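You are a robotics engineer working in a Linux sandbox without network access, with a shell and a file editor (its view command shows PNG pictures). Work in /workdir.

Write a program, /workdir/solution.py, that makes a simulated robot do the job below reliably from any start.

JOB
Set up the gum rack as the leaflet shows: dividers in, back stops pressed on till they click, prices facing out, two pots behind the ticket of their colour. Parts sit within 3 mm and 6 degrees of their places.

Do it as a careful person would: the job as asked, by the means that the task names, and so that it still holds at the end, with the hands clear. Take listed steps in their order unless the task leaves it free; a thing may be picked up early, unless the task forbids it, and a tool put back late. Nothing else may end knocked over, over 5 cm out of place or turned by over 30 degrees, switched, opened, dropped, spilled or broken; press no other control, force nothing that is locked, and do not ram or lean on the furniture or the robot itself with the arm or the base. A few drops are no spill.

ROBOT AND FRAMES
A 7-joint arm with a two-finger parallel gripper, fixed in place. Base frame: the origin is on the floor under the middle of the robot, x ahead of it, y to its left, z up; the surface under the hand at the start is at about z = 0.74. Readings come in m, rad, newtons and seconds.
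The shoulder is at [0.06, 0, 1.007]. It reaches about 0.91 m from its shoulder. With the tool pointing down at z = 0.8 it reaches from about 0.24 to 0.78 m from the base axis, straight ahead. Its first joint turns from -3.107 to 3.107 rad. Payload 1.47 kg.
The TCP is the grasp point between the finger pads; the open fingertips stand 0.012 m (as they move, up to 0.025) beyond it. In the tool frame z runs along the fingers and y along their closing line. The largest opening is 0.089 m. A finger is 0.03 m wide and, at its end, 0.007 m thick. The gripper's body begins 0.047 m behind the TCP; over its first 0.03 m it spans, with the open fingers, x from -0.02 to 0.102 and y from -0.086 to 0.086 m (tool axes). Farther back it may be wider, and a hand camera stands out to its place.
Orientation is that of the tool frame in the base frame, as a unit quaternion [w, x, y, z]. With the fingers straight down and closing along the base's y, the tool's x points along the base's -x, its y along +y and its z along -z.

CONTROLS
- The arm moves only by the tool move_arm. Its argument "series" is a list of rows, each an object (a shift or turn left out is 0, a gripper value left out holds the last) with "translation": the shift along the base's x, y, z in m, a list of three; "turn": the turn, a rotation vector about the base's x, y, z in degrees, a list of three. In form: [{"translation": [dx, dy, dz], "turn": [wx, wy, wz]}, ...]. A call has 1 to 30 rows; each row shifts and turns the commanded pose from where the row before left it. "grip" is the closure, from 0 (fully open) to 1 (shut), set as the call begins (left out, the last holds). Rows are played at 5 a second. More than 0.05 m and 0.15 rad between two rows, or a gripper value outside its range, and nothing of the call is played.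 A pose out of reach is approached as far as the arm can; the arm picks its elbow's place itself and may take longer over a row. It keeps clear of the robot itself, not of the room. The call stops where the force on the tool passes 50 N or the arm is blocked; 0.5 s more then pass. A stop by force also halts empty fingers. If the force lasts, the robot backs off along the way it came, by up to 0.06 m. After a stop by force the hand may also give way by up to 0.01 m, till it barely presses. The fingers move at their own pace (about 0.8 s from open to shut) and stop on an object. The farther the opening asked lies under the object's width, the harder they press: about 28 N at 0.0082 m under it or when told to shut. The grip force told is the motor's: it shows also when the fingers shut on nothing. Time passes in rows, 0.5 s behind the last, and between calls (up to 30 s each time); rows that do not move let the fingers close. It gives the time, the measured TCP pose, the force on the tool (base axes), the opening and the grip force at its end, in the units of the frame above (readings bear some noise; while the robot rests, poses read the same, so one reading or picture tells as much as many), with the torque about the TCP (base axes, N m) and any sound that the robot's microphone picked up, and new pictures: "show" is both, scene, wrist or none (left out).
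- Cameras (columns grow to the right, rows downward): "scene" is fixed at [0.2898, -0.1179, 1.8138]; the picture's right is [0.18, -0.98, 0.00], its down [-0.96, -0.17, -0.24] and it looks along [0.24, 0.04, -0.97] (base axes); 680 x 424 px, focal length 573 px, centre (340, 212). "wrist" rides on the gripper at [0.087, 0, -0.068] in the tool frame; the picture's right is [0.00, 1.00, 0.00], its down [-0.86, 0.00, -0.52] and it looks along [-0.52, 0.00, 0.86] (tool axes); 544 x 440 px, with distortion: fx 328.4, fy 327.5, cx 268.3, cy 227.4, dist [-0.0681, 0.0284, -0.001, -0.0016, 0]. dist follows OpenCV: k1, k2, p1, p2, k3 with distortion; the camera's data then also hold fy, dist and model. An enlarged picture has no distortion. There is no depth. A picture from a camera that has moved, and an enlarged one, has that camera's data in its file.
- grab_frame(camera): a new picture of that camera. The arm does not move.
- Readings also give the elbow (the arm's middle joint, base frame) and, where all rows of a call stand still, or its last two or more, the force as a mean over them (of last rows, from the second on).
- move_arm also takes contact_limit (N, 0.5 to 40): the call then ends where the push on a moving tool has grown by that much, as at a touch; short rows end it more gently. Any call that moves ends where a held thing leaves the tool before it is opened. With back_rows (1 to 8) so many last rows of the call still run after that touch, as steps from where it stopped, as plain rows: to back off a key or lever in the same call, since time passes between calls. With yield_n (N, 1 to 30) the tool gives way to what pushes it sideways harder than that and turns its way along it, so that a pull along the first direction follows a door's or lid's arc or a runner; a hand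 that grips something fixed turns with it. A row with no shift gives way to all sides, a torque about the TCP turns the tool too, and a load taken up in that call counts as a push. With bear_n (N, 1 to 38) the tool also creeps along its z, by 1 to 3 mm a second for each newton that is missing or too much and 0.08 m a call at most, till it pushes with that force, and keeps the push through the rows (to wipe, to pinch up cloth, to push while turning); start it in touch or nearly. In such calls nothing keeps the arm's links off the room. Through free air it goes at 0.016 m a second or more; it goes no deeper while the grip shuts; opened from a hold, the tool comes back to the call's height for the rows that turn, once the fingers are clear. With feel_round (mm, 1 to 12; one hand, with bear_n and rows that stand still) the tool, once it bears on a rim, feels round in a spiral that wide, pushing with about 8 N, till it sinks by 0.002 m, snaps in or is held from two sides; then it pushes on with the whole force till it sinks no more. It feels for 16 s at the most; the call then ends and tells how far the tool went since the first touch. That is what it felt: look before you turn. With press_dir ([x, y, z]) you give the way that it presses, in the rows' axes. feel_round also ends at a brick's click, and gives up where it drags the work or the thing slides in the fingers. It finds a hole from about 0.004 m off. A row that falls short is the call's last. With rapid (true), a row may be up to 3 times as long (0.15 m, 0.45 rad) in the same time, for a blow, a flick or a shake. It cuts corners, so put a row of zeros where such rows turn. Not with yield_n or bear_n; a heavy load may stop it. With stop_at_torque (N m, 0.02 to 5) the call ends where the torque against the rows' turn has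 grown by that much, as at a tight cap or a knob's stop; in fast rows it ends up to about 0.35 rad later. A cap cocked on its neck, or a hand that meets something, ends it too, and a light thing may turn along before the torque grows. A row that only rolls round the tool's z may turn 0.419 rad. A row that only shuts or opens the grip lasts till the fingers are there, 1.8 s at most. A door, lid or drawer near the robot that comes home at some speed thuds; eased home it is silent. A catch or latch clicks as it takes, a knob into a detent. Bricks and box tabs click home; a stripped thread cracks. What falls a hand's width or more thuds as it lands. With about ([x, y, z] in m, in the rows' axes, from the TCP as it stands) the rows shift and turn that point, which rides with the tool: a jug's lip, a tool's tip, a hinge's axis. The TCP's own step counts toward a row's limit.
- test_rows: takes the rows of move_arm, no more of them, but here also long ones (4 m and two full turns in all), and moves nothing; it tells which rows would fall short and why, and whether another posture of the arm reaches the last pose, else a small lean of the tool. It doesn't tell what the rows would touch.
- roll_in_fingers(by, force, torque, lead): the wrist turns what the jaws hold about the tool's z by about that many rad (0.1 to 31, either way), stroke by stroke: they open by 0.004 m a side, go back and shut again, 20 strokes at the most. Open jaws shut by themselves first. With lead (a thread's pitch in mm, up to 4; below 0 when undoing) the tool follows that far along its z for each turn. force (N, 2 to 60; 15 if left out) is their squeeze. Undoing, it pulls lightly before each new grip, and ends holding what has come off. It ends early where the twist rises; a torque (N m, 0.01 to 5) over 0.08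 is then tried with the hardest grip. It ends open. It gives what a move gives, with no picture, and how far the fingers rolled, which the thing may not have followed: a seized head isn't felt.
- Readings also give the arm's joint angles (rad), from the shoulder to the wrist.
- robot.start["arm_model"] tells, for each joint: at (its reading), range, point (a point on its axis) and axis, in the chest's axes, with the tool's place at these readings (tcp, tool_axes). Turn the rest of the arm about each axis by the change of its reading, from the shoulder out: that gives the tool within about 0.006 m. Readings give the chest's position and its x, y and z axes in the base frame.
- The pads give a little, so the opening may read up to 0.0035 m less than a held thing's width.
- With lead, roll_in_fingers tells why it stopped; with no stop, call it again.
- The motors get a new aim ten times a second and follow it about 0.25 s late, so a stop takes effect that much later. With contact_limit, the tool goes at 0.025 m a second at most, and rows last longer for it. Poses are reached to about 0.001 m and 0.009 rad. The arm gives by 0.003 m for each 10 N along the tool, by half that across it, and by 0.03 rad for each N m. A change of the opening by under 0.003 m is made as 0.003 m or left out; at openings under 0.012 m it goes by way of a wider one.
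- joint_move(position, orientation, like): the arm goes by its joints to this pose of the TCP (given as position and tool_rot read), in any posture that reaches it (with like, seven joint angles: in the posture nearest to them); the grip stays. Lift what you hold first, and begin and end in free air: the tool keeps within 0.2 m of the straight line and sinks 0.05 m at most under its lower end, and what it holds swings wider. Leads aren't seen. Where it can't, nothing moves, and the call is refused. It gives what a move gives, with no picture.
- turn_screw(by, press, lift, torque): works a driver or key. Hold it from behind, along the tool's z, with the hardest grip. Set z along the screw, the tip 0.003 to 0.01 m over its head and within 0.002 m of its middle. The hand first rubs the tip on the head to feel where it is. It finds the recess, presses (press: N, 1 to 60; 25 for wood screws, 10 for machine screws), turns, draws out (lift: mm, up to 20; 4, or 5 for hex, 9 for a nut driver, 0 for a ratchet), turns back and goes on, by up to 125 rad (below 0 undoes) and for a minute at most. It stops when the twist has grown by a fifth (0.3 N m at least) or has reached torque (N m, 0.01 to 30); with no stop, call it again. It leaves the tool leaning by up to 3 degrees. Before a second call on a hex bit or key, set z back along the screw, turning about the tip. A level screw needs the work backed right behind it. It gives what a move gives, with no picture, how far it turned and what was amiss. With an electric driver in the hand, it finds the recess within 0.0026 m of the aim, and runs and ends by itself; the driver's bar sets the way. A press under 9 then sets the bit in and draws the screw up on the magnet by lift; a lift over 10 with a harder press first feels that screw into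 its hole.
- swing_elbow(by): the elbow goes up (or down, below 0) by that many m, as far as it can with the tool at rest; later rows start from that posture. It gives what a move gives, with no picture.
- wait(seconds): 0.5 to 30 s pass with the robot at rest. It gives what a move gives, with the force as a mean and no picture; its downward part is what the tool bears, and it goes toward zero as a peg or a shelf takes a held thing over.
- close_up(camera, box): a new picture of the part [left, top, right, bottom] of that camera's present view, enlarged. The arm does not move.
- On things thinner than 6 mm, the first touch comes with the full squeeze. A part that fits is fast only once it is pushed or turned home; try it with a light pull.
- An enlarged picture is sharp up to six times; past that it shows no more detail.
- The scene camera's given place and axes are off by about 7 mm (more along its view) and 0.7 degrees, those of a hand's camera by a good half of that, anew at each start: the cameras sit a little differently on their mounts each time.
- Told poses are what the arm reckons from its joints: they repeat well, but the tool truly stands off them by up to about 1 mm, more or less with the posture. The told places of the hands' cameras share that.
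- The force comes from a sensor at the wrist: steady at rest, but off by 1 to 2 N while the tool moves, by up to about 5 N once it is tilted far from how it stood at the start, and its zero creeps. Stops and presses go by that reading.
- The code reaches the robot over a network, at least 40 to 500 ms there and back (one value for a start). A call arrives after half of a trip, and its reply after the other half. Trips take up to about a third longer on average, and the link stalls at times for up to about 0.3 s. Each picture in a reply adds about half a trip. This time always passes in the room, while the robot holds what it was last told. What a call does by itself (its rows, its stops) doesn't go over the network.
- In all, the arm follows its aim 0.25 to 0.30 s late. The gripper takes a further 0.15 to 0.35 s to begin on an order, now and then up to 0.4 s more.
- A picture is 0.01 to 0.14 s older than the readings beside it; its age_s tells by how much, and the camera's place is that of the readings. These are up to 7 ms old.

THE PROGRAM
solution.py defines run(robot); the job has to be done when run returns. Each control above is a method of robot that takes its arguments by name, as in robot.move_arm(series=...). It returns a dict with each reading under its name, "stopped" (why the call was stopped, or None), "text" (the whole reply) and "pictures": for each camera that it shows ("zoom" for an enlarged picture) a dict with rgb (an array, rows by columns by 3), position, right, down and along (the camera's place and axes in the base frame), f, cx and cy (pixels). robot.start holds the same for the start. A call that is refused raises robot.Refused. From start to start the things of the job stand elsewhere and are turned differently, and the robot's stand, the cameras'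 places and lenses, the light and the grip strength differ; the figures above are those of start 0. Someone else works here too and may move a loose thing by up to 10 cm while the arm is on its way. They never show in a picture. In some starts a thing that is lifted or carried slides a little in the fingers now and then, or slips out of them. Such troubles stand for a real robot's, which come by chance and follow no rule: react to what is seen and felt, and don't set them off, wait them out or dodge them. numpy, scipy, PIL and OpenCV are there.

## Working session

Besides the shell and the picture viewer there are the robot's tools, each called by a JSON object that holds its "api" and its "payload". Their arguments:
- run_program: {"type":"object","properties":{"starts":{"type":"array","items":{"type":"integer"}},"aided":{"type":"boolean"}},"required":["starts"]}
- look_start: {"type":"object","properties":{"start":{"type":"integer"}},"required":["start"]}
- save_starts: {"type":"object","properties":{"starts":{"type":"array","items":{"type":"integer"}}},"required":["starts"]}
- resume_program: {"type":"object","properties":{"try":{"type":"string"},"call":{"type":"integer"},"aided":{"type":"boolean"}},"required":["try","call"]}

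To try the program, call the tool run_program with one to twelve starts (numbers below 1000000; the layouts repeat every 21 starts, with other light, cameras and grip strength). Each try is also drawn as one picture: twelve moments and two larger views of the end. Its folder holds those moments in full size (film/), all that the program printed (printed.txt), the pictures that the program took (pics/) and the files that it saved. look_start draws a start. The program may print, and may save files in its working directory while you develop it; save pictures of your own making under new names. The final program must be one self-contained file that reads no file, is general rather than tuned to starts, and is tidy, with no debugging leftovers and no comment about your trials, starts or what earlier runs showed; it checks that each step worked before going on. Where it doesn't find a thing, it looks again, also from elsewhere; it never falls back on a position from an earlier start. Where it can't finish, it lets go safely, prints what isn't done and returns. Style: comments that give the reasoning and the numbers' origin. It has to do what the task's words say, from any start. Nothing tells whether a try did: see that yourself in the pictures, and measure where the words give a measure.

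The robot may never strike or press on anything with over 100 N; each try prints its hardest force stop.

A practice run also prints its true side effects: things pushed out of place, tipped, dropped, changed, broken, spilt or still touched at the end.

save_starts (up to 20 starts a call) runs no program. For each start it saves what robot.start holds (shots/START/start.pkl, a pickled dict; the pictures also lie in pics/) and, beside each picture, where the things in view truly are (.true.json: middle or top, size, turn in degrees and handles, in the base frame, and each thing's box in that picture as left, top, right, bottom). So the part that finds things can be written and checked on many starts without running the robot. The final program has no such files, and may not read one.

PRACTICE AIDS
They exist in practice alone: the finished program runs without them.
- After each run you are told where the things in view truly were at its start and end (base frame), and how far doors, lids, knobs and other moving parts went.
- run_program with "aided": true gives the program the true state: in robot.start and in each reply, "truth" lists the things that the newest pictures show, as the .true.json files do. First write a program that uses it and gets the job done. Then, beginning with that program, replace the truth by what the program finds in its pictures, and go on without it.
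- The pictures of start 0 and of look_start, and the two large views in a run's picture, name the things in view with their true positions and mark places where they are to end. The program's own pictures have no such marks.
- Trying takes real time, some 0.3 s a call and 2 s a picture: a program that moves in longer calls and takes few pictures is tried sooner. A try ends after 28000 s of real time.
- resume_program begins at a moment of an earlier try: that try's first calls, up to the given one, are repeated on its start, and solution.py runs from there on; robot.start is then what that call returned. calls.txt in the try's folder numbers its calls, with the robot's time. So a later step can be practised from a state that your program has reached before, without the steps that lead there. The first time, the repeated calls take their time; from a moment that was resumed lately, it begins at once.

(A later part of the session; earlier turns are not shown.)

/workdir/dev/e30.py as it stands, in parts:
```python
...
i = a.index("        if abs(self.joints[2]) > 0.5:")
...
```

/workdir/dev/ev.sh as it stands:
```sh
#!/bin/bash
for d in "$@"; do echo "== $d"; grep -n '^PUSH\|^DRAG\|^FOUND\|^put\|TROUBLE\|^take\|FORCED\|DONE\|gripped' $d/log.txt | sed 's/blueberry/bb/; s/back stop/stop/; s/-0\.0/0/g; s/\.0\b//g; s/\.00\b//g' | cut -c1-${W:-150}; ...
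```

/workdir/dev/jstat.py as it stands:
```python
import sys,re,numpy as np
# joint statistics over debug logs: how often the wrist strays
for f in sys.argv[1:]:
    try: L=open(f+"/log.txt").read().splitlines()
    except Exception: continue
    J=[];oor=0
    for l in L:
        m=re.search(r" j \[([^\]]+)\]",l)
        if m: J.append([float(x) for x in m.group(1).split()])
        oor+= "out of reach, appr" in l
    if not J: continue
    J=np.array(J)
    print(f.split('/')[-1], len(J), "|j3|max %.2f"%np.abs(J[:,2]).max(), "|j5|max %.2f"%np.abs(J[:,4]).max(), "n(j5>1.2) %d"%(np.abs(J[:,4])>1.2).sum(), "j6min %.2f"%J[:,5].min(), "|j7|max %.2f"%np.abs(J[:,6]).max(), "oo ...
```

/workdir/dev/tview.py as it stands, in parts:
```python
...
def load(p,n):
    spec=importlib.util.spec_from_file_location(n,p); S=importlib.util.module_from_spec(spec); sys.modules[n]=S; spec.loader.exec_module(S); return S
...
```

{"api": "run_program", "payload": {"starts": [19,222,215,216,214]}}

```text
start 19: the program ran to its end; ended at 903 s after 573 calls; force stops 0; side effects: none; picture: runs/030_start19/film.png
truly, at the start (base frame, m): lane deck middle [0.482, -0.068, 0.752], turned 107.0 degrees; lane divider middle [0.549, 0.195, 0.772], turned -91.0 degrees; lane divider middle [0.549, 0.161, 0.772], turned -91.0 degrees; lane divider middle [0.548, 0.127, 0.772], turned -91.0 degrees; lane divider middle [0.548, 0.093, 0.772], turned -91.0 degrees; mint price ticket middle [0.603, 0.28, 0.774], turned -82.0 degrees; mint gum pot middle [0.689, -0.456, 0.78], turned -176.0 degrees; mint gum pot middle [0.5, -0.241, 0.78], turned -9.0 degrees; peach price ticket middle [0.651, 0.286, 0.774], turned -82.0 degrees; peach gum pot middle [0.693, -0.306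, 0.78], turned 17.0 degrees; peach gum pot middle [0.581, -0.495, 0.78], turned -81.0 degrees; blueberry price ticket middle [0.556, 0.273, 0.774], turned -82.0 degrees; blueberry gum pot middle [0.605, -0.38, 0.78], turned 50.0 degrees; blueberry gum pot middle [0.462, -0.359, 0.78], turned 32.0 degrees; back stop middle [0.408, 0.37, 0.771], turned -109.0 degrees; back stop middle [0.783, 0.353, 0.771], turned -108.0 degrees
truly, at the end (base frame, m): lane deck middle [0.483, -0.068, 0.752], turned 107.0 degrees; lane divider middle [0.453, 0.02, 0.773], turned -72.0 degrees; lane divider middle [0.472, -0.04, 0.773], turned -73.0 degrees; lane divider middle [0.49, -0.098, 0.773], turned -73.0 degrees; lane divider middle [0.507, -0.157, 0.773], turned -73.0 degrees; mint price ticket middle [0.585, -0.101, 0.775], turned 107.0 degrees; mint gum pot middle [0.546, -0.113, 0.792], turned -128.0 degrees; mint gum pot middle [0.497, -0.129, 0.792], turned 39.0 degrees; peach price ticket middle [0.567, -0.041, 0.775], turned 107.0 degrees; peach gum pot middle [0.477, -0.07, 0.792], turned 64.0 degrees; peach gum pot middle [0.527, -0.053, 0.791], turned -18.0 degrees; blueberry price ticket middle [0.548, 0.018, 0.775], turned 107.0 degrees; blueberry gum pot middle [0.509, 0.005, 0.792], turned 97.0 degrees; blueberry gum pot middle [0.459, -0.011, 0.792], turned 95.0 degrees; back stop middle [0.45, -0.143, 0.782], turned 107.0 degrees; back stop middle [0.413, -0.025, 0.782], turned 108.0 degrees
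The rack is set up.

start 222: the program ran to its end; ended at 1167 s after 624 calls; force stops 0; side effects: none; picture: runs/030_start222/film.png
truly, at the start (base frame, m): lane deck middle [0.655, -0.016, 0.752], turned 101.0 degrees; lane divider middle [0.672, 0.241, 0.772], turned -90.0 degrees; lane divider middle [0.673, 0.207, 0.772], turned -90.0 degrees; lane divider middle [0.673, 0.173, 0.772], turned -90.0 degrees; lane divider middle [0.673, 0.139, 0.772], turned -90.0 degrees; mint price ticket middle [0.502, 0.339, 0.774], turned -104.0 degrees; mint gum pot middle [0.526, -0.454, 0.78], turned 6.0 degrees; mint gum pot middle [0.478, -0.14, 0.78], turned -107.0 degrees; peach price ticket middle [0.549, 0.327, 0.774], turned -104.0 degrees; peach gum pot middle [0.626, -0.221, 0.78], turned 35.0 degrees; peach gum pot middle [0.428, -0.288, 0.78], turned -39.0 degrees; blueberry price ticket middle [0.456, 0.35, 0.774], turned -104.0 degrees; blueberry gum pot middle [0.668, -0.329, 0.78], turned 15.0 degrees; blueberry gum pot middle [0.508, -0.324, 0.78], turned -6.0 degrees; back stop middle [0.484, 0.443, 0.771], turned -65.0 degrees; back stop middle [0.771, 0.382, 0.771], turned -69.0 degrees
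truly, at the end (base frame, m): lane deck middle [0.656, -0.016, 0.752], turned 101.0 degrees; lane divider middle [0.637, 0.076, 0.773], turned -79.0 degrees; lane divider middle [0.647, 0.014, 0.773], turned -80.0 degrees; lane divider middle [0.66, -0.047, 0.773], turned -79.0 degrees; lane divider middle [0.671, -0.107, 0.773], turned -79.0 degrees; mint price ticket middle [0.752, -0.061, 0.775], turned 101.0 degrees; mint gum pot middle [0.713, -0.068, 0.792], turned 60.0 degrees; mint gum pot middle [0.662, -0.078, 0.792], turned -81.0 degrees; peach price ticket middle [0.742, 0.001, 0.775], turned 101.0 degrees; peach gum pot middle [0.701, -0.006, 0.792], turned 66.0 degrees; peach gum pot middle [0.651, -0.017, 0.792], turned 16.0 degrees; blueberry price ticket middle [0.73, 0.062, 0.775], turned 101.0 degrees; blueberry gum pot middle [0.689, 0.054, 0.792], turned 56.0 degrees; blueberry gum pot middle [0.639, 0.045, 0.792], turned 37.0 degrees; back stop middle [0.615, -0.086, 0.782], turned 101.0 degrees; back stop middle [0.592, 0.036, 0.782], turned 101.0 degrees
The rack is set up.

start 215: the program ran to its end; ended at 1204 s after 635 calls; force stops 0; side effects: none; picture: runs/030_start215/film.png
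truly, at the start (base frame, m): lane deck middle [0.532, -0.104, 0.752], turned -1.0 degrees; lane divider middle [0.641, 0.166, 0.772], turned -89.0 degrees; lane divider middle [0.642, 0.132, 0.772], turned -89.0 degrees; lane divider middle [0.642, 0.098, 0.772], turned -89.0 degrees; lane divider middle [0.642, 0.064, 0.772], turned -89.0 degrees; mint price ticket middle [0.503, 0.283, 0.774], turned -87.0 degrees; mint gum pot middle [0.665, -0.468, 0.78], turned -8.0 degrees; mint gum pot middle [0.45, -0.265, 0.78], turned -14.0 degrees; peach price ticket middle [0.551, 0.285, 0.774], turned -87.0 degrees; peach gum pot middle [0.699, -0.199, 0.78], turned 25.0 degrees; peach gum pot middle [0.408, -0.449, 0.78], turned -158.0 degrees; blueberry price ticket middle [0.456, 0.28, 0.774], turned -87.0 degrees; blueberry gum pot middle [0.615, -0.36, 0.78], turned 51.0 degrees; blueberry gum pot middle [0.558, -0.273, 0.78], turned -129.0 degrees; back stop middle [0.466, 0.389, 0.771], turned -63.0 degrees; back stop middle [0.744, 0.258, 0.771], turned -125.0 degrees
truly, at the end (base frame, m): lane deck middle [0.532, -0.104, 0.752], turned -1.0 degrees; lane divider middle [0.625, -0.102, 0.773], turned -1.0 degrees; lane divider middle [0.563, -0.101, 0.773], turned -1.0 degrees; lane divider middle [0.5, -0.1, 0.773], turned -1.0 degrees; lane divider middle [0.439, -0.101, 0.773], turned 0.0 degrees; mint price ticket middle [0.469, -0.191, 0.775], turned -1.0 degrees; mint gum pot middle [0.469, -0.15, 0.792], turned -53.0 degrees; mint gum pot middle [0.47, -0.098, 0.792], turned -75.0 degrees; peach price ticket middle [0.531, -0.191, 0.775], turned -1.0 degrees; peach gum pot middle [0.53, -0.15, 0.792], turned -51.0 degrees; peach gum pot middle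 [0.533, -0.098, 0.792], turned 156.0 degrees; blueberry price ticket middle [0.592, -0.192, 0.775], turned -1.0 degrees; blueberry gum pot middle [0.593, -0.15, 0.792], turned -10.0 degrees; blueberry gum pot middle [0.595, -0.099, 0.792], turned 170.0 degrees; back stop middle [0.47, -0.05, 0.782], turned 0.0 degrees; back stop middle [0.594, -0.051, 0.782], turned -1.0 degrees
The rack is set up.

start 216: the program ran to its end; ended at 1143 s after 697 calls; force stops 0; side effects: none; picture: runs/030_start216/film.png
truly, at the start (base frame, m): lane deck middle [0.623, -0.056, 0.752], turned 165.0 degrees; lane divider middle [0.557, 0.213, 0.772], turned -87.0 degrees; lane divider middle [0.56, 0.179, 0.772], turned -87.0 degrees; lane divider middle [0.562, 0.145, 0.772], turned -87.0 degrees; lane divider middle [0.564, 0.111, 0.772], turned -87.0 degrees; mint price ticket middle [0.583, 0.298, 0.774], turned -84.0 degrees; mint gum pot middle [0.73, -0.41, 0.78], turned -2.0 degrees; mint gum pot middle [0.442, -0.151, 0.78], turned 1.0 degrees; peach price ticket middle [0.631, 0.303, 0.774], turned -84.0 degrees; peach gum pot middle [0.669, -0.268, 0.78], turned 30.0 degrees; peach gum pot middle [0.49, -0.425, 0.78], turned -31.0 degrees; blueberry price ticket middle [0.535, 0.293, 0.774], turned -84.0 degrees; blueberry gum pot middle [0.556, -0.253, 0.78], turned 17.0 degrees; blueberry gum pot middle [0.48, -0.333, 0.78], turned 2.0 degrees; back stop middle [0.398, 0.272, 0.771], turned -117.0 degrees; back stop middle [0.774, 0.384, 0.771], turned -83.0 degrees
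truly, at the end (base frame, m): lane deck middle [0.622, -0.056, 0.752], turned 165.0 degrees; lane divider middle [0.532, -0.034, 0.773], turned 165.0 degrees; lane divider middle [0.592, -0.05, 0.773], turned 165.0 degrees; lane divider middle [0.65, -0.066, 0.773], turned 165.0 degrees; lane divider middle [0.712, -0.081, 0.773], turned 165.0 degrees; mint price ticket middle [0.705, 0.012, 0.775], turned 165.0 degrees; mint gum pot middle [0.694, -0.028, 0.792], turned 103.0 degrees; mint gum pot middle [0.68, -0.077, 0.792], turned 90.0 degrees; peach price ticket middle [0.644, 0.029, 0.775], turned 165.0 degrees; peach gum pot middle [0.634, -0.011, 0.792], turned -55.0 degrees; peach gum pot middle [0.621, -0.061, 0.792], turned 87.0 degrees; blueberry price ticket middle [0.584, 0.045, 0.775], turned 165.0 degrees; blueberry gum pot middle [0.574, 0.006, 0.792], turned 124.0 degrees; blueberry gum pot middle [0.561, -0.046, 0.792], turned -117.0 degrees; back stop middle [0.669, -0.123, 0.782], turned 165.0 degrees; back stop middle [0.549, -0.091, 0.782], turned 165.0 degrees
slip blueberry pot [ 0.485 -0.312  0.844] thud
slip peach pot [ 0.662 -0.223  0.843] thud
The rack is set up.

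start 214: the program ran to its end; ended at 942 s after 553 calls; force stops 0; side effects: none; picture: runs/030_start214/film.png
truly, at the start (base frame, m): lane deck middle [0.528, -0.065, 0.752], turned 98.0 degrees; lane divider middle [0.583, 0.202, 0.772], turned -86.0 degrees; lane divider middle [0.585, 0.169, 0.772], turned -86.0 degrees; lane divider middle [0.588, 0.135, 0.772], turned -86.0 degrees; lane divider middle [0.591, 0.101, 0.772], turned -86.0 degrees; mint price ticket middle [0.529, 0.291, 0.774], turned -101.0 degrees; mint gum pot middle [0.527, -0.533, 0.78], turned -81.0 degrees; mint gum pot middle [0.472, -0.242, 0.78], turned -2.0 degrees; peach price ticket middle [0.577, 0.281, 0.774], turned -101.0 degrees; peach gum pot middle [0.694, -0.234, 0.78], turned -4.0 degrees; peach gum pot middle [0.554, -0.457, 0.78], turned 5.0 degrees; blueberry price ticket middle [0.482, 0.3, 0.774], turned -101.0 degrees; blueberry gum pot middle [0.613, -0.38, 0.78], turned 75.0 degrees; blueberry gum pot middle [0.529, -0.348, 0.78], turned 20.0 degrees; back stop middle [0.388, 0.36, 0.771], turned -110.0 degrees; back stop middle [0.65, 0.406, 0.771], turned -76.0 degrees
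truly, at the end (base frame, m): lane deck middle [0.528, -0.065, 0.752], turned 97.0 degrees; lane divider middle [0.514, 0.027, 0.773], turned -82.0 degrees; lane divider middle [0.523, -0.034, 0.773], turned -83.0 degrees; lane divider middle [0.531, -0.096, 0.773], turned -82.0 degrees; lane divider middle [0.538, -0.158, 0.773], turned -83.0 degrees; mint price ticket middle [0.622, -0.115, 0.775], turned 97.0 degrees; mint gum pot middle [0.583, -0.12, 0.792], turned -27.0 degrees; mint gum pot middle [0.53, -0.127, 0.792], turned 34.0 degrees; peach price ticket middle [0.614, -0.053, 0.775], turned 98.0 degrees; peach gum pot middle [0.574, -0.059, 0.792], turned 17.0 degrees; peach gum pot middle [0.523, -0.065, 0.792], turned 59.0 degrees; blueberry price ticket middle [0.608, 0.008, 0.775], turned 98.0 degrees; blueberry gum pot middle [0.567, 0.004, 0.792], turned 113.0 degrees; blueberry gum pot middle [0.515, -0.003, 0.792], turned 57.0 degrees; back stop middle [0.484, -0.133, 0.782], turned 98.0 degrees; back stop middle [0.468, -0.01, 0.782], turned 98.0 degrees
The rack is set up.
```

```bash
cd /workdir && python3 dev/jstat.py runs/030_*; for r in runs/030_*; do echo $r situp $(grep -c situp $r/log.txt) OFF $(grep -c "^OFF" $r/log.txt) TROUBLE $(grep -c TROUBLE $r/log.txt); grep "^OFF\|TROUBLE" $r/log.txt | cut -c1-140; grep situp $r/log.txt | awk '$(NF-1)>25 || $NF=="True"' | cut -c1-140; done
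```

```text
030_start19 427 |j3|max 0.91 |j5|max 1.56 n(j5>1.2) 12 j6min 0.28 |j7|max 2.61 oor 0
030_start214 405 |j3|max 1.06 |j5|max 1.55 n(j5>1.2) 6 j6min 0.58 |j7|max 2.64 oor 0
030_start215 461 |j3|max 1.04 |j5|max 0.68 n(j5>1.2) 0 j6min 0.55 |j7|max 2.58 oor 0
030_start216 524 |j3|max 1.13 |j5|max 0.92 n(j5>1.2) 0 j6min 0.53 |j7|max 2.60 oor 0
030_start222 469 |j3|max 1.27 |j5|max 1.84 n(j5>1.2) 7 j6min 0.08 |j7|max 2.60 oor 0
runs/030_start19 situp 32 OFF 0 TROUBLE 0
  situp [1.31 0.92 -0.87 1.18 0.23 1.33 1.65] [0.82 0.76 0.00 1.15 -0.42 1.39 1.98] 28.80 False
runs/030_start214 situp 23 OFF 0 TROUBLE 0
runs/030_start215 situp 28 OFF 0 TROUBLE 1
TROUBLE the peach ticket has tipped in the fingers
runs/030_start216 situp 45 OFF 0 TROUBLE 2
TROUBLE SLIP blueberry pot <485.1 -311.6 844.5|0.2 0.2 142.8> thud
TROUBLE SLIP peach pot <662.4 -223.2 843.5|-0.0 0.3 167.3> thud
  situp [-0.36 0.60 1.06 1.90 -0.24 0.69 -0.86] [0.57 0.34 0.00 1.88 0.54 0.75 -1.37] 52.21 False
runs/030_start222 situp 40 OFF 0 TROUBLE 1
TROUBLE the fingers did not close on the peach pot
  situp [-1.37 0.61 1.21 2.20 0.80 0.08 -1.64] [-0.29 0.27 0.00 2.11 1.53 0.54 -2.04] 55.61 False
```

View /workdir/runs/030_start19/film.png

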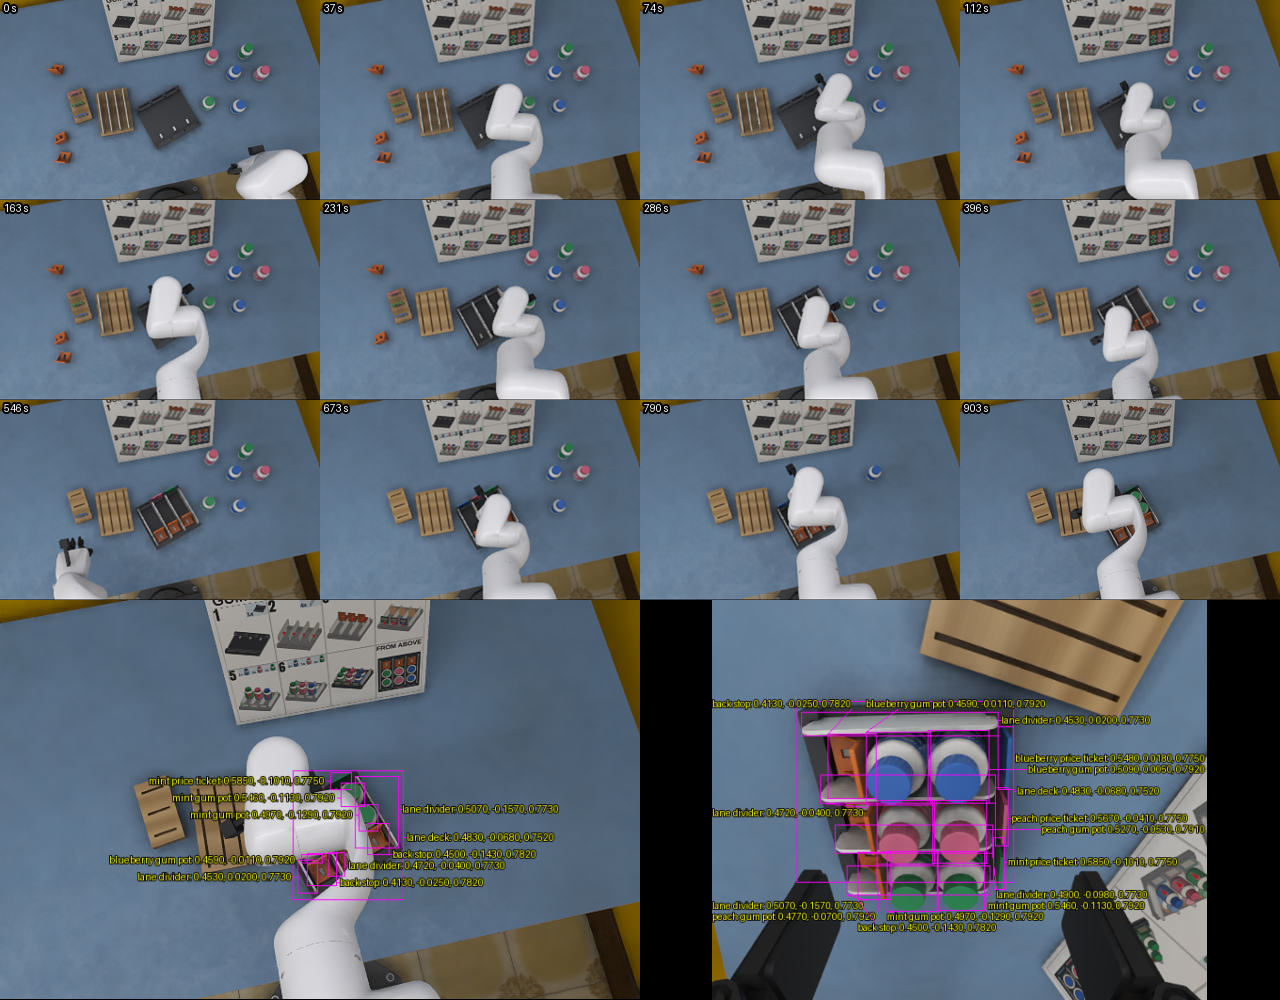

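```bash
cd /workdir && L=$(grep -n "TROUBLE" runs/030_start222/log.txt | head -1 | cut -d: -f1); sed -n "$((L-40)),$((L+45))p" runs/030_start222/log.txt | grep -v "fit \|truth\|cand\|attitude" | sed 's/F \[[^]]*\]//; s/ j \[[^]]*\]//' | cut -c1-130; echo; W=130 bash dev/ev.sh runs/030_start215 | grep -A14 -B3 "TROUBLE"
```

```text
      t 935.40 [711.10 -67.90 897.00] w 34.10   
      t 939.20 [711.10 -68.20 842.20] w 34.10   
      t 941.40 [711.70 -68.20 838.30] w 34.10  stopped in row 7: the force on the tool changed by as much as was asked; the comman
  down -0.00 stopped in row 7: the force on the tool changed by as much as was asked; the commanded pose now lies on the row's lin
      t 942.90 [711.70 -68.10 838.20] w 47.50   
      t 944.80 [710.50 -68.80 883.40] w 47.50   
      t 946.00 [710.40 -68.90 883.10] w 47.50   
      t 947.90 [710.40 -68.90 883.10] w 88.30   
      t 951.40 [712.00 -80.90 958.80] w 88.30   
  deck <654.0 -15.5 739.1|0.1 0.1 100.8> 0.86
CONFIRM mint pot [-0.81 -0.18 -0.08 0.12 -0.70 1.17] 0.95 True
  seated? 0.87 0.14
DONE mint pot [-0.81 -0.18 -0.08 0.12 -0.70 1.17]
      t 954.60 [627.80 -251.50 1005.20] w 88.30   
  visit peach pot  2.14
  seated? 226.99 0.04
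take peach pot <624.4 -221.0 739.2|0.0 -0.0 165.0> grip <-0.0 -0.0 89.0|0.0 180.0 0.0> 34.60 0.00 lean 0.04
      t 956.90 [628.00 -251.30 1005.30] w 48.50   
      t 959.70 [624.60 -220.20 872.80] w 48.50   
      t 961.00 [624.20 -221.40 872.90] w 48.50   
  hover <624.2 -221.2 738.9|0.1 -0.1 164.8> [0.15 0.21 -0.27 -0.06 -0.42 -3.16] 1.00
      t 962.90 [624.20 -221.30 872.90] w 48.50   
      t 965.70 [625.10 -221.20 827.20] w 48.50   
      t 967.00 [624.20 -221.70 828.60] w 48.50   
  at grasp [0.11 0.43 -0.71 -0.01 -1.03 -6.33] [-0.45 0.61 0.09 1.61 -0.07 0.93 -0.07]
      t 968.90 [624.30 -221.70 828.60] w 0.00   
  gripped 0.00
      t 970.80 [624.30 -221.70 828.60] w 48.50   
      t 972.60 [623.90 -221.60 874.10] w 48.50   
      t 973.90 [623.80 -221.60 873.70] w 48.50   
      t 975.60 [623.80 -221.60 873.80] w 88.30   
TROUBLE the fingers did not close on the peach pot
      t 978.80 [621.60 -232.80 947.20] w 88.30   
CONFIRM peach pot [-1.44 -0.57 0.01 0.67 -1.62 0.48] 0.11 False
      t 982.50 [635.50 -227.00 948.30] w 88.30   
CONFIRM peach pot [-1.22 -0.07 0.01 1.12 -3.07 0.29] 0.07 False
      t 984.60 [665.20 -238.60 982.10] w 88.30   
HUNT peach pot None [667.92 -194.81]
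      t 986.60 [683.80 -201.30 933.00] w 88.30   
      t 991.10 [665.60 -178.70 932.60] w 88.30   
  situp [-0.60 0.64 0.45 1.31 -0.27 1.26 -1.93] [-0.29 0.58 0.00 1.33 -0.00 1.22 -2.07] 0.00 False
      t 992.70 [665.30 -178.70 932.90] w 88.30   
      t 1000.10 [653.20 -205.80 932.20] w 88.30   
      t 1001.10 [653.20 -205.90 932.50] w 88.30   
  situp [0.14 0.68 -0.69 1.33 0.43 1.28 1.83] [-0.33 0.58 0.00 1.34 -0.00 1.22 2.07] 0.00 False
      t 1003.00 [655.00 -205.10 933.30] w 88.30   

1098:take peach ticket <550.5 285.2 749.6|-0.6 0.2 -87.9> grip <0 0 49.7|180 0 0> 4 0 lean 0.61
1114:  gripped 4.10
1117:put deck <531 -189.6 751.5|0 0 -0.4> lean 0.11
1269:TROUBLE the peach ticket has tipped in the fingers
1272:put None <501.9 -318.5 740.5|0 0 30> lean 13.66
1377:take peach ticket <506.5 -315.9 740.2|0 0.1 30> grip <0 0 49.7|180 0 0> 4 0 lean 0.06
1387:  gripped 4.10
1390:put deck <530.7 -189.6 751.8|0 0 -0.5> lean 0.19
1422:DONE peach ticket [0.06 0.03 -0.56 16.67 4.51 -2.83]
1515:take bb ticket <455.3 281 749.8|0.2 -0.1 -87.7> grip <0 0 49.7|180 0 0> 4 0 lean 0.17
1527:  gripped 4.10
1530:put deck <592.4 -190.4 751.7|0 0 -0.3> lean 0.04
1564:DONE bb ticket [-0.22 0.02 -0.32 5.01 -0.64 -5.72]
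1574:take mint pot <449.9 -264 739.9|0 0 150> grip <0 0 89|0 180 0> 34.60 0 lean 0.03
1584:  gripped 34
1587:put deck <468.6 -96.4 751.8|0 0 89.8> lean 0.01
1613:DONE mint pot [-0.96 -0.19 -0.18 0.91 0.20 0.61]
1623:take peach pot <409 -448.5 740.4|0 0 135> grip <0 0 89|0 180 0> 34.60 0 lean 0.01
```

```bash
cd /workdir && sed -n "1117,1272p" runs/030_start215/log.txt | grep -v "fit \|truth\|cand\|attitude" | sed 's/ j \[[^]]*\]//; s/stopped in row \([0-9]*\): the force on the tool changed by as much as was asked; the commanded pose now lies on the row.s line, as far along as the tool got/TOUCH/' | cut -c1-130
```

```text
put deck <531.0 -189.6 751.5|0.0 0.0 -0.4> lean 0.11
      t 628.60 [531.80 -190.30 895.80] w 4.10 F [-0.30 0.00 -0.10]  
  held [0.80 -0.08 0.04 0.79 0.72 1.39] 0.94
  deck <531.2 -102.6 740.5|0.0 0.0 -0.2> 0.93
      t 634.20 [529.60 -189.60 818.50] w 4.10 F [-0.40 -0.10 -0.20]  
  held [0.81 -0.08 0.04 1.03 0.55 1.37] 0.83
  SLID [-0.32 0.06 8.08 0.45 -2.10 0.11] 0.98
  deck <531.5 -102.2 740.6|-0.0 0.0 -0.5> 0.82
      t 637.80 [529.90 -189.40 838.80] w 4.10 F [-0.60 0.00 -0.10]  
  lifted 4.10 None [-0.60 0.00 -0.10]
      t 639.80 [532.70 -189.50 904.10] w 4.10 F [-0.50 -0.10 0.00]  
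  held [1.91 -0.18 0.14 0.69 1.79 2.33] 0.78
  SLID [-0.50 -0.08 -5.06 0.84 -10.53 1.65] 0.78
  deck <531.8 -102.2 740.4|0.0 0.0 -0.3> 0.96
      t 645.90 [532.30 -189.70 821.50] w 4.10 F [-0.50 0.00 -0.30]  
  held [-0.04 -0.09 -0.04 1.09 -0.13 1.66] 0.82
  SLID [-0.25 0.07 7.78 0.50 2.91 0.14] 1.00
  deck <531.7 -102.1 740.7|-0.0 0.0 -0.4> 0.75
      t 649.60 [532.50 -189.40 842.10] w 4.10 F [-0.30 -0.30 -0.10]  
  lifted 4.10 None [-0.30 -0.30 -0.10]
      t 651.50 [532.10 -190.00 905.90] w 4.10 F [-0.20 0.10 0.20]  
  held [0.02 -0.13 -0.03 1.10 -0.09 2.66] 0.71
  deck <531.5 -102.3 740.3|0.0 -0.0 -0.3> 0.95
      t 657.40 [531.70 -189.50 830.20] w 4.10 F [-0.50 -0.40 0.00]  
  held [-1.60 -0.09 -0.17 1.56 -1.73 3.86] 0.77
  SLID [0.20 -0.16 5.85 1.90 -3.04 2.93] 0.94
  SLID [1.45 -0.18 3.01 1.82 0.09 2.00] 0.98
  deck <531.6 -102.1 740.6|-0.0 0.0 -0.4> 0.80
      t 661.00 [531.80 -189.60 850.50] w 4.10 F [-0.50 0.10 -0.20]  
  lifted 4.10 None [-0.50 0.10 -0.20]
      t 662.90 [530.70 -189.70 909.80] w 4.10 F [-0.20 -0.30 0.00]  
  held [0.48 -0.15 0.02 0.98 0.17 3.18] 0.68
  SLID [-0.55 -0.06 -9.31 0.59 -17.78 1.78] 0.83
  deck <531.3 -102.2 740.3|0.0 0.0 -0.2> 0.96
      t 669.20 [531.90 -189.50 822.50] w 4.10 F [-0.40 -0.20 -0.30]  
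  held [-0.01 -0.06 -0.04 0.84 -0.09 1.74] 0.79
  SLID [0.35 0.10 9.32 0.15 9.51 0.49] 0.98
  deck <531.5 -102.1 740.5|-0.0 0.0 -0.5> 0.83
      t 672.80 [532.30 -189.90 843.10] w 4.10 F [-0.60 -0.50 -0.10]  
  lifted 4.10 None [-0.60 -0.50 -0.10]
      t 674.80 [532.00 -189.60 909.00] w 4.10 F [-0.40 -0.20 -0.10]  
  held [1.05 -0.12 0.06 1.00 0.68 3.28] 0.66
  SLID [-1.46 -0.16 -4.66 1.23 255.42 3.83] 0.73
TROUBLE the peach ticket has tipped in the fingers
      t 679.10 [525.10 -183.40 1101.60] w 4.10 F [-0.60 -0.20 -0.30]  
  by rest 0.56 4 2
put None <501.9 -318.5 740.5|0.0 0.0 30.0> lean 13.66
```

```bash
cd /workdir && sed -n "1117,1272p" runs/030_start215/log.txt | grep -n "fit \|held" | cut -c1-100 | head -12; ls runs/030_start215 | grep -c held; python3 - <<'EOF'
import pickle,glob,cv2,numpy as np
fs=sorted(glob.glob('/workdir/runs/030_start215/held*.pkl'))
ims=[]
for f in fs:
    d=pickle.load(open(f,'rb'))
    if d['name']=='peach ticket':
        im=cv2.imdecode(d['pics'][1]['rgb'],1)[:,:,::-1]
        im=cv2.resize(im,(326,264)).copy(); cv2.putText(im,f[-7:-4]+" z%.0f"%(d['tool'][2,3]*1e3),(5,15),0,0.5,(255,255,0),1); ims.append(im)
print(len(ims))
while len(ims)%4: ims.append(ims[0]*0)
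cv2.imwrite('/tmp/m.png',np.vstack([np.hstack(ims[i:i+4]) for i in range(0,min(12,len(ims)),4)]))
EOF
```

```text
3:   fit 352 [0.80 -0.08 0.04 0.79 0.72 1.39] agree 0.94 [51, 51]
4:  held [0.80 -0.08 0.04 0.79 0.72 1.39] 0.94
5:   fit 353 [-0.46 -0.58 0.02 0.42 0.37 3.84] agree 0.93 [208]
8:   fit 354 [0.81 -0.08 0.04 1.03 0.55 1.37] agree 0.83 [51, 51]
9:  held [0.81 -0.08 0.04 1.03 0.55 1.37] 0.83
10:   fit 355 [0.19 -0.00 1.14 0.00 2.76 -0.00] agree 0.84 [51, 51]
11:   fit 356 [0.01 -0.07 -0.04 1.14 -0.12 1.63] agree 0.83 [52, 52]
12:   fit 357 [-0.03 -0.00 -2.24 0.00 -2.35 -0.00] agree 0.80 [54, 54]
13:   fit 358 [0.01 -0.06 -0.04 1.07 -0.09 1.65] agree 0.81 [52, 52]
14:   fit 359 [0.11 0.00 -4.99 0.00 -3.43 0.00] agree 0.95 [30, 30]
15:   fit 360 [-0.71 -0.05 -0.10 1.09 -0.77 1.97] agree 0.80 [53, 53]
16:   fit 361 [0.03 0.00 -3.87 0.00 -2.13 0.00] agree 0.89 [27, 27]
45
13
```

View /tmp/m.png

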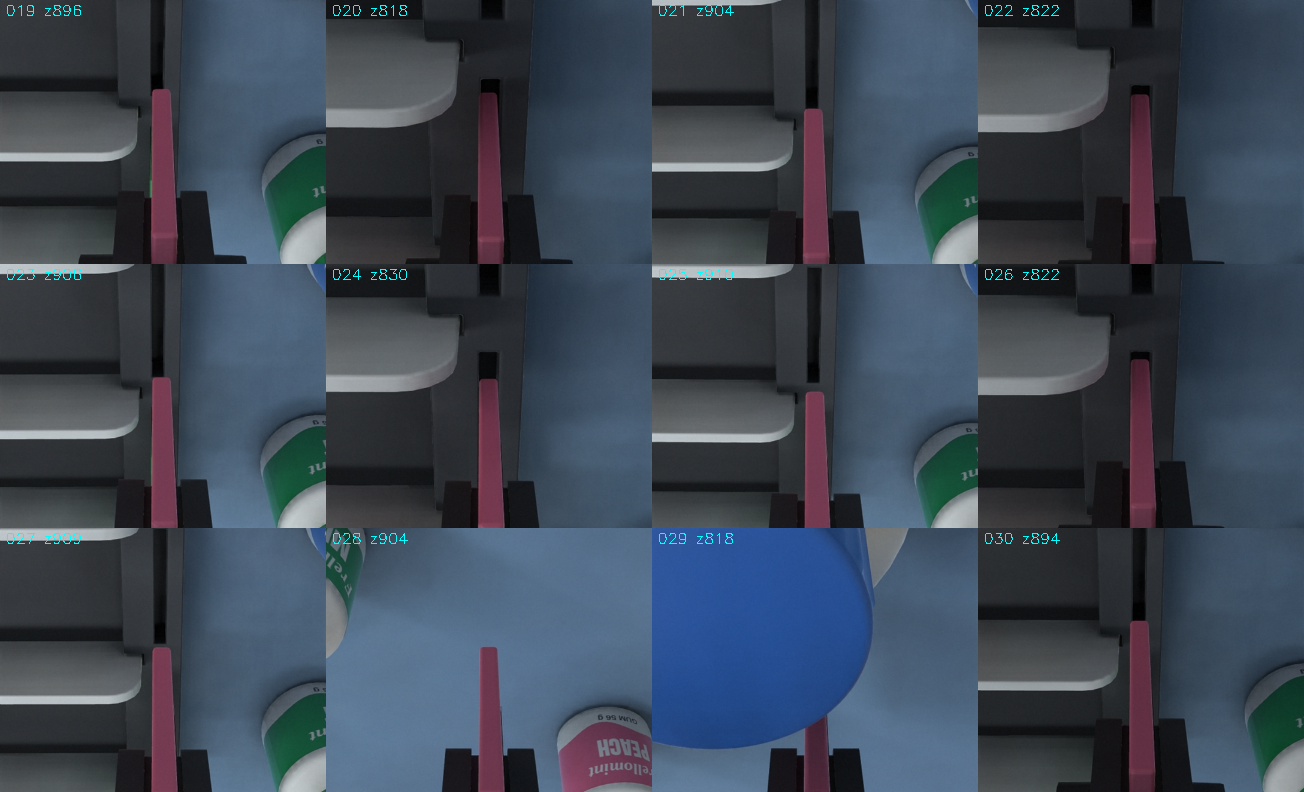

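```bash
cd /workdir && sed -n "1117,1150p" runs/030_start215/log.txt | grep "fit \|held\|SLID" | cut -c1-100 | sed -n 4,22p; grep -n "^class Sight" -A112 dev/p2_vision.py | cut -c1-125 | sed 's/^[0-9]*-//' ; grep -n "^def measure" -A22 dev/p2_vision.py | sed 's/^[0-9]*-//'
```

```text
   fit 354 [0.81 -0.08 0.04 1.03 0.55 1.37] agree 0.83 [51, 51]
  held [0.81 -0.08 0.04 1.03 0.55 1.37] 0.83
   fit 355 [0.19 -0.00 1.14 0.00 2.76 -0.00] agree 0.84 [51, 51]
   fit 356 [0.01 -0.07 -0.04 1.14 -0.12 1.63] agree 0.83 [52, 52]
   fit 357 [-0.03 -0.00 -2.24 0.00 -2.35 -0.00] agree 0.80 [54, 54]
   fit 358 [0.01 -0.06 -0.04 1.07 -0.09 1.65] agree 0.81 [52, 52]
   fit 359 [0.11 0.00 -4.99 0.00 -3.43 0.00] agree 0.95 [30, 30]
   fit 360 [-0.71 -0.05 -0.10 1.09 -0.77 1.97] agree 0.80 [53, 53]
   fit 361 [0.03 0.00 -3.87 0.00 -2.13 0.00] agree 0.89 [27, 27]
   fit 362 [-0.32 0.07 -0.05 0.45 0.03 0.11] agree 0.98 [30, 30]
  SLID [-0.32 0.06 8.08 0.45 -2.10 0.11] 0.98
   fit 363 [-0.07 0.00 -4.43 0.00 -1.82 0.00] agree 0.88 [25, 25]
   fit 364 [-0.31 0.05 -0.04 0.24 0.06 0.00] agree 0.98 [27, 27]
   fit 365 [0.33 0.48 0.08 -0.04 0.27 -4.67] agree 0.82 [119, 34]
   fit 366 [1.91 -0.18 0.14 0.69 1.79 2.33] agree 0.78 [55, 55]
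  held [1.91 -0.18 0.14 0.69 1.79 2.33] 0.78
   fit 367 [-0.49 -0.00 -5.02 0.00 -10.48 -0.00] agree 0.71 [56, 55]
   fit 368 [-0.01 -0.08 -0.04 0.83 -0.04 1.66] agree 0.78 [52, 51]
  SLID [-0.50 -0.08 -5.06 0.84 -10.53 1.65] 0.78
102:class Sight:
    """A shape in a view. place(x) is its pose in the camera's frame for the unknowns x;
    covers are pieces in the shape's own frame that may hide some of it. On a `printed` face
    the label is far sharper than the outline, so there all plain edges count alike."""

    def __init__(self, view, shape, place, covers=(), printed=False):
        self.view, self.shape, self.place, self.covers = view, shape, place, list(covers)
        self.sharpest = PLAIN if printed else np.inf

    def outline(self, eye):
        """Visible outline points, the edges' ways, the ways out and the colours within."""
        found = []
        for piece in self.shape:
            sight = unit(eye - piece.points)
            least = GLANCING if piece.colour == DARK else 0
            left, right = ((normals * sight).sum(axis=1) > least
                           for normals in (piece.left, piece.right))
            edge = left != right
            out = unit(np.cross(piece.ways, sight))
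            out[((piece.left + piece.right) * out).sum(axis=1) < 0] *= -1
            points = piece.points + piece.radius * out
            points, ways, out = points[edge], piece.ways[edge], out[edge]
            # A drawn line lies on a face, so it is tested from just in front of that.
            probes = points + unit(eye - points) * (MM if piece.planes is None else 0)
            seen = np.ones(len(points), bool)
            for others, margin in ((self.shape, 0.2 * MM), (self.covers, 1.2 * MM)):
                for other in others:
                    if other is not piece:
                        seen[seen] = ~other.hides(probes[seen], eye, margin)
            found.append((points[seen], ways[seen], out[seen], np.full(seen.sum(), piece.colour)))
        return [np.concatenate(column) for column in zip(*found)]

    def match(self, x, slack):
        """Looks across the outline, up to `slack` to each side, for the picture's edges."""
        view, place = self.view, self.place(x)
        points, ways, out, colours = self.outline(inv(place)[:3, 3])
        spots = view.pixels(apply(place, points))
        keep = ((spots > 5) & (spots < view.size - 6)).all(axis=1)
        points, ways, out, colours, spots = (a[keep] for a in (points, ways, out, colours, spots))
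        self.points, self.edges, self.across = points, spots, np.zeros_like(spots)
        self.clear, self.scale, self.reach = np.zeros(len(points), bool), 1.0, 2.0
        if not len(points):
            return
        along, outwards = (unit(view.pixels(apply(place, points + 1e-4 * way)) - spots)
                           for way in (ways, out))
        across = along[:, ::-1] * (1, -1)
        across[(outwards * across).sum(axis=1) < 0] *= -1
        self.scale = view.focal[0] / np.median(apply(place, points)[:, 2])      # pixels a metre
        self.reach = np.clip(slack * self.scale, 2, 40)
        steps = np.arange(-np.ceil(self.reach) - 3, np.ceil(self.reach) + 3.1, 0.5)
        lines = spots[:, None] + steps[:, None] * across[:, None]
        tones = np.mean([sample(view.tones, lines + k * along[:, None], cv2.INTER_CUBIC)
                         for k in range(-2, 3)], axis=0)
        slope = norm(tones[:, 6:-4] - tones[:, 4:-6], axis=2)
        # An edge with the piece's colour inside and another outside is the likelier one.
        own = sample(view.labels, lines, cv2.INTER_NEAREST) == colours[:, None]
        likely = np.where(colours[:, None] == OTHER, 1, 0.25 + 0.75 * (own[:, :-10] & ~own[:, 10:]))
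        steps = steps[5:-5]
        peaks = (slope[:, 1:-1] >= slope[:, :-2]) & (slope[:, 1:-1] > slope[:, 2:])
        likely *= np.exp(-0.5 * (steps / self.reach) ** 2)
        worth = peaks * (np.minimum(slope, self.sharpest) * likely)[:, 1:-1]
        best, rows = worth.argmax(axis=1) + 1, np.arange(len(points))
        before, top, after = (slope[rows, best + k] for k in (-1, 0, 1))
        offset = steps[best] + 0.25 * (before - after) / np.minimum(before - 2 * top + after, -1e-9)
        self.clear = (top > GRAIN) & (worth.max(axis=1) > 0)
        self.edges = spots + np.where(self.clear, offset, 0)[:, None] * across
        self.across = across

    def misses(self, x):
        spots = self.view.pixels(apply(self.place(x), self.points))
        return ((spots - self.edges) * self.across).sum(axis=1)

    def agreement(self, x):
        """The share of the outline that lies on an edge; 0 if next to none is in view."""
        near = np.abs(self.misses(x)) < max(1.0, 0.3 * MM * self.scale)
        return (near & self.clear).mean() if len(near) >= 20 else 0.0


def fit(sights, spread, slack, swell=0.0):
    """The unknowns (expected to be 0, give or take `spread`) that lay the outlines on the
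    edges. The search narrows from `slack` down to 0.3 mm. An outline may show wider or
    narrower all round by about `swell`, which would otherwise be taken for depth."""
    spread = np.array(spread, float)
    x, free = np.zeros(len(spread)), np.eye(len(spread))
    for reach in np.geomspace(slack, 0.3 * MM, 6):
        for sight in sights:
            sight.match(x, reach)
        for _ in range(3):
            normal, pull = free.copy(), -x / spread
            for sight in sights:
                miss = sight.misses(x)
                rates = np.array([sight.misses(x + 1e-5 * step) - miss for step in free]).T
                rates *= spread / 1e-5
                # Neighbouring points err together, so each counts as if 1.2 pixels unsure.
                weight = sight.clear / (1 + (miss / max(0.5, sight.reach / 4)) ** 2) / 1.2 ** 2
                share = weight / (weight.sum() + 1 / ((swell * sight.scale) ** 2 + 1e-12))
                weighted = (rates - share @ rates).T * weight
                normal += weighted @ rates
                pull -= weighted @ miss
            x = x + np.linalg.solve(normal, pull) * spread
    return x


def measure(views, shape, guess, spread, slack, covers=(), about=None, swell=0.0, printed=False):
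    """Refines a shape's pose and returns it with its agreement. `spread` tells how far it
    may shift and turn in the frame `about`, by default its own. All is in the base frame."""
    about = guess if about is None else about
    lowest = heights(shape, guess)[0]       # what it merely stands on cannot hide it
    covers = [piece for piece in bodies(covers) if piece.corners[:, 2].max() > lowest + 3 * MM]
    shape, sights = moved(shape, inv(about) @ guess), []
    for view in views:
        start = inv(view.camera) @ about
        sights.append(Sight(view, shape, lambda x, start=start: start @ twist(x),
205:def measure(views, shape, guess, spread, slack, covers=(), about=None, swell=0.0, printed=False):
    """Refines a shape's pose and returns it with its agreement. `spread` tells how far it
    may shift and turn in the frame `about`, by default its own. All is in the base frame."""
    about = guess if about is None else about
    lowest = heights(shape, guess)[0]       # what it merely stands on cannot hide it
    covers = [piece for piece in bodies(covers) if piece.corners[:, 2].max() > lowest + 3 * MM]
    shape, sights = moved(shape, inv(about) @ guess), []
    for view in views:
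        start = inv(view.camera) @ about
        sights.append(Sight(view, shape, lambda x, start=start: start @ twist(x),
                            moved(moved(view.in_hand, view.tool) + covers, inv(about)), printed))
    x = fit(sights, spread, slack, swell)
    counts = np.array([len(sight.points) for sight in sights]) + 1e-9
    agreement = np.average([sight.agreement(x) for sight in sights], weights=counts)
    dbg_fit(sights, x, agreement)  #DBG
    return about @ twist(x) @ inv(about) @ guess, agreement


# ---------------------------------------------------------------- finding by colours

class Plan:
    """A view's colour labels thrown on to the table plane, as if seen straight down."""
```

```bash
cd /workdir/runs/030_start215 && python3 - <<'EOF'
import cv2,numpy as np
ims=[cv2.imread(f"fit{n:03d}.jpg") for n in (354,364,365)]
print([i.shape for i in ims])
cv2.imwrite('/tmp/m.png',np.hstack([cv2.resize(i[80:446,544+180:544+360],None,fx=2,fy=2,interpolation=cv2.INTER_CUBIC) for i in ims]))
EOF
```

```text
[(446, 1088, 3), (446, 1088, 3), (446, 1088, 3)]
```

View /tmp/m.png

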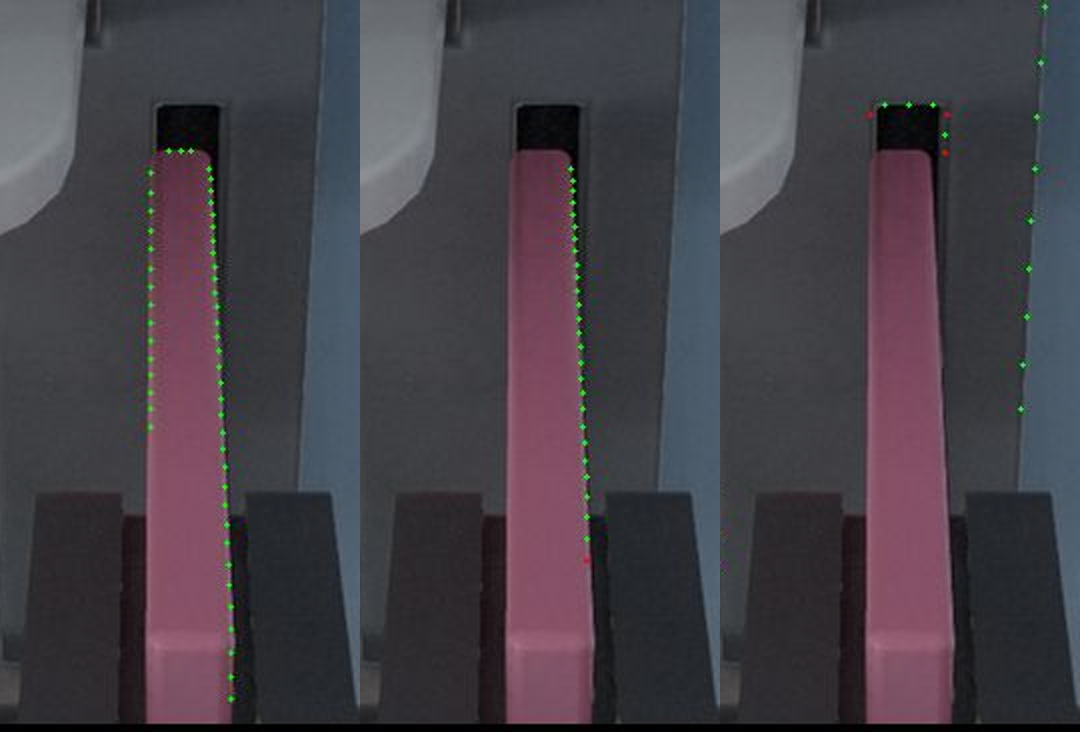

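```bash
cd /workdir/runs/030_start215 && python3 - <<'EOF'
import cv2,numpy as np
ims=[cv2.imread(f"fit{n:03d}.jpg") for n in (352,354)]
cv2.imwrite('/tmp/m.png',np.hstack([cv2.resize(i[130:330,230:330],None,fx=3.5,fy=3.5,interpolation=cv2.INTER_CUBIC) for i in ims]))
EOF
cd /workdir; grep -h "  held" runs/030_*/log.txt | awk '{a=$NF; b=int(a*20)/20; h[b]++} END{for(k in h) print k,h[k]}' | sort -n; grep -c SLID runs/030_*/log.txt runs/02[69]_*/log.txt; ls dev/*.py | tr '\n' ' '
```

```text
0 1
0.65 3
0.7 5
0.75 11
0.8 9
0.85 31
0.9 41
0.95 52
1 34
runs/030_start19/log.txt:0
runs/030_start214/log.txt:3
runs/030_start215/log.txt:8
runs/030_start216/log.txt:0
runs/030_start222/log.txt:1
runs/026_start12/log.txt:3
runs/026_start13/log.txt:0
runs/029_start19/log.txt:1
dev/base.py dev/build.py dev/chk.py dev/chk2.py dev/col.py dev/core.py dev/dbg.py dev/deckshift.py dev/e1.py dev/e2.py dev/e3.py dev/e30.py dev/e31.py dev/e4.py dev/e5.py dev/ed.py dev/fake.py dev/final_check.py dev/fitdeck.py dev/fitrest.py dev/fitstop.py dev/jstat.py dev/leaf.py dev/mont.py dev/ortho.py dev/p1_shapes.py dev/p2_vision.py dev/p3_arm.py dev/p4_parts.py dev/p5_scene.py dev/p6_job.py dev/picsat.py dev/replay.py dev/showL.py dev/t1.py dev/t12.py dev/t12b.py dev/t13.py dev/t13b.py dev/t13c.py dev/t13m.py dev/t13n.py dev/t2.py dev/t3.py dev/t4.py dev/t5.py dev/t6.py dev/t7.py dev/tatt.py dev/tcmp.py dev/tcount.py dev/tdeck.py dev/theld2.py dev/tk.py dev/tlab.py dev/tout.py dev/tplan.py dev/tplan2.py dev/tstr2.py dev/tstray.py dev/tt.py dev/tv.py dev/tview.py dev/twist.py 
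```

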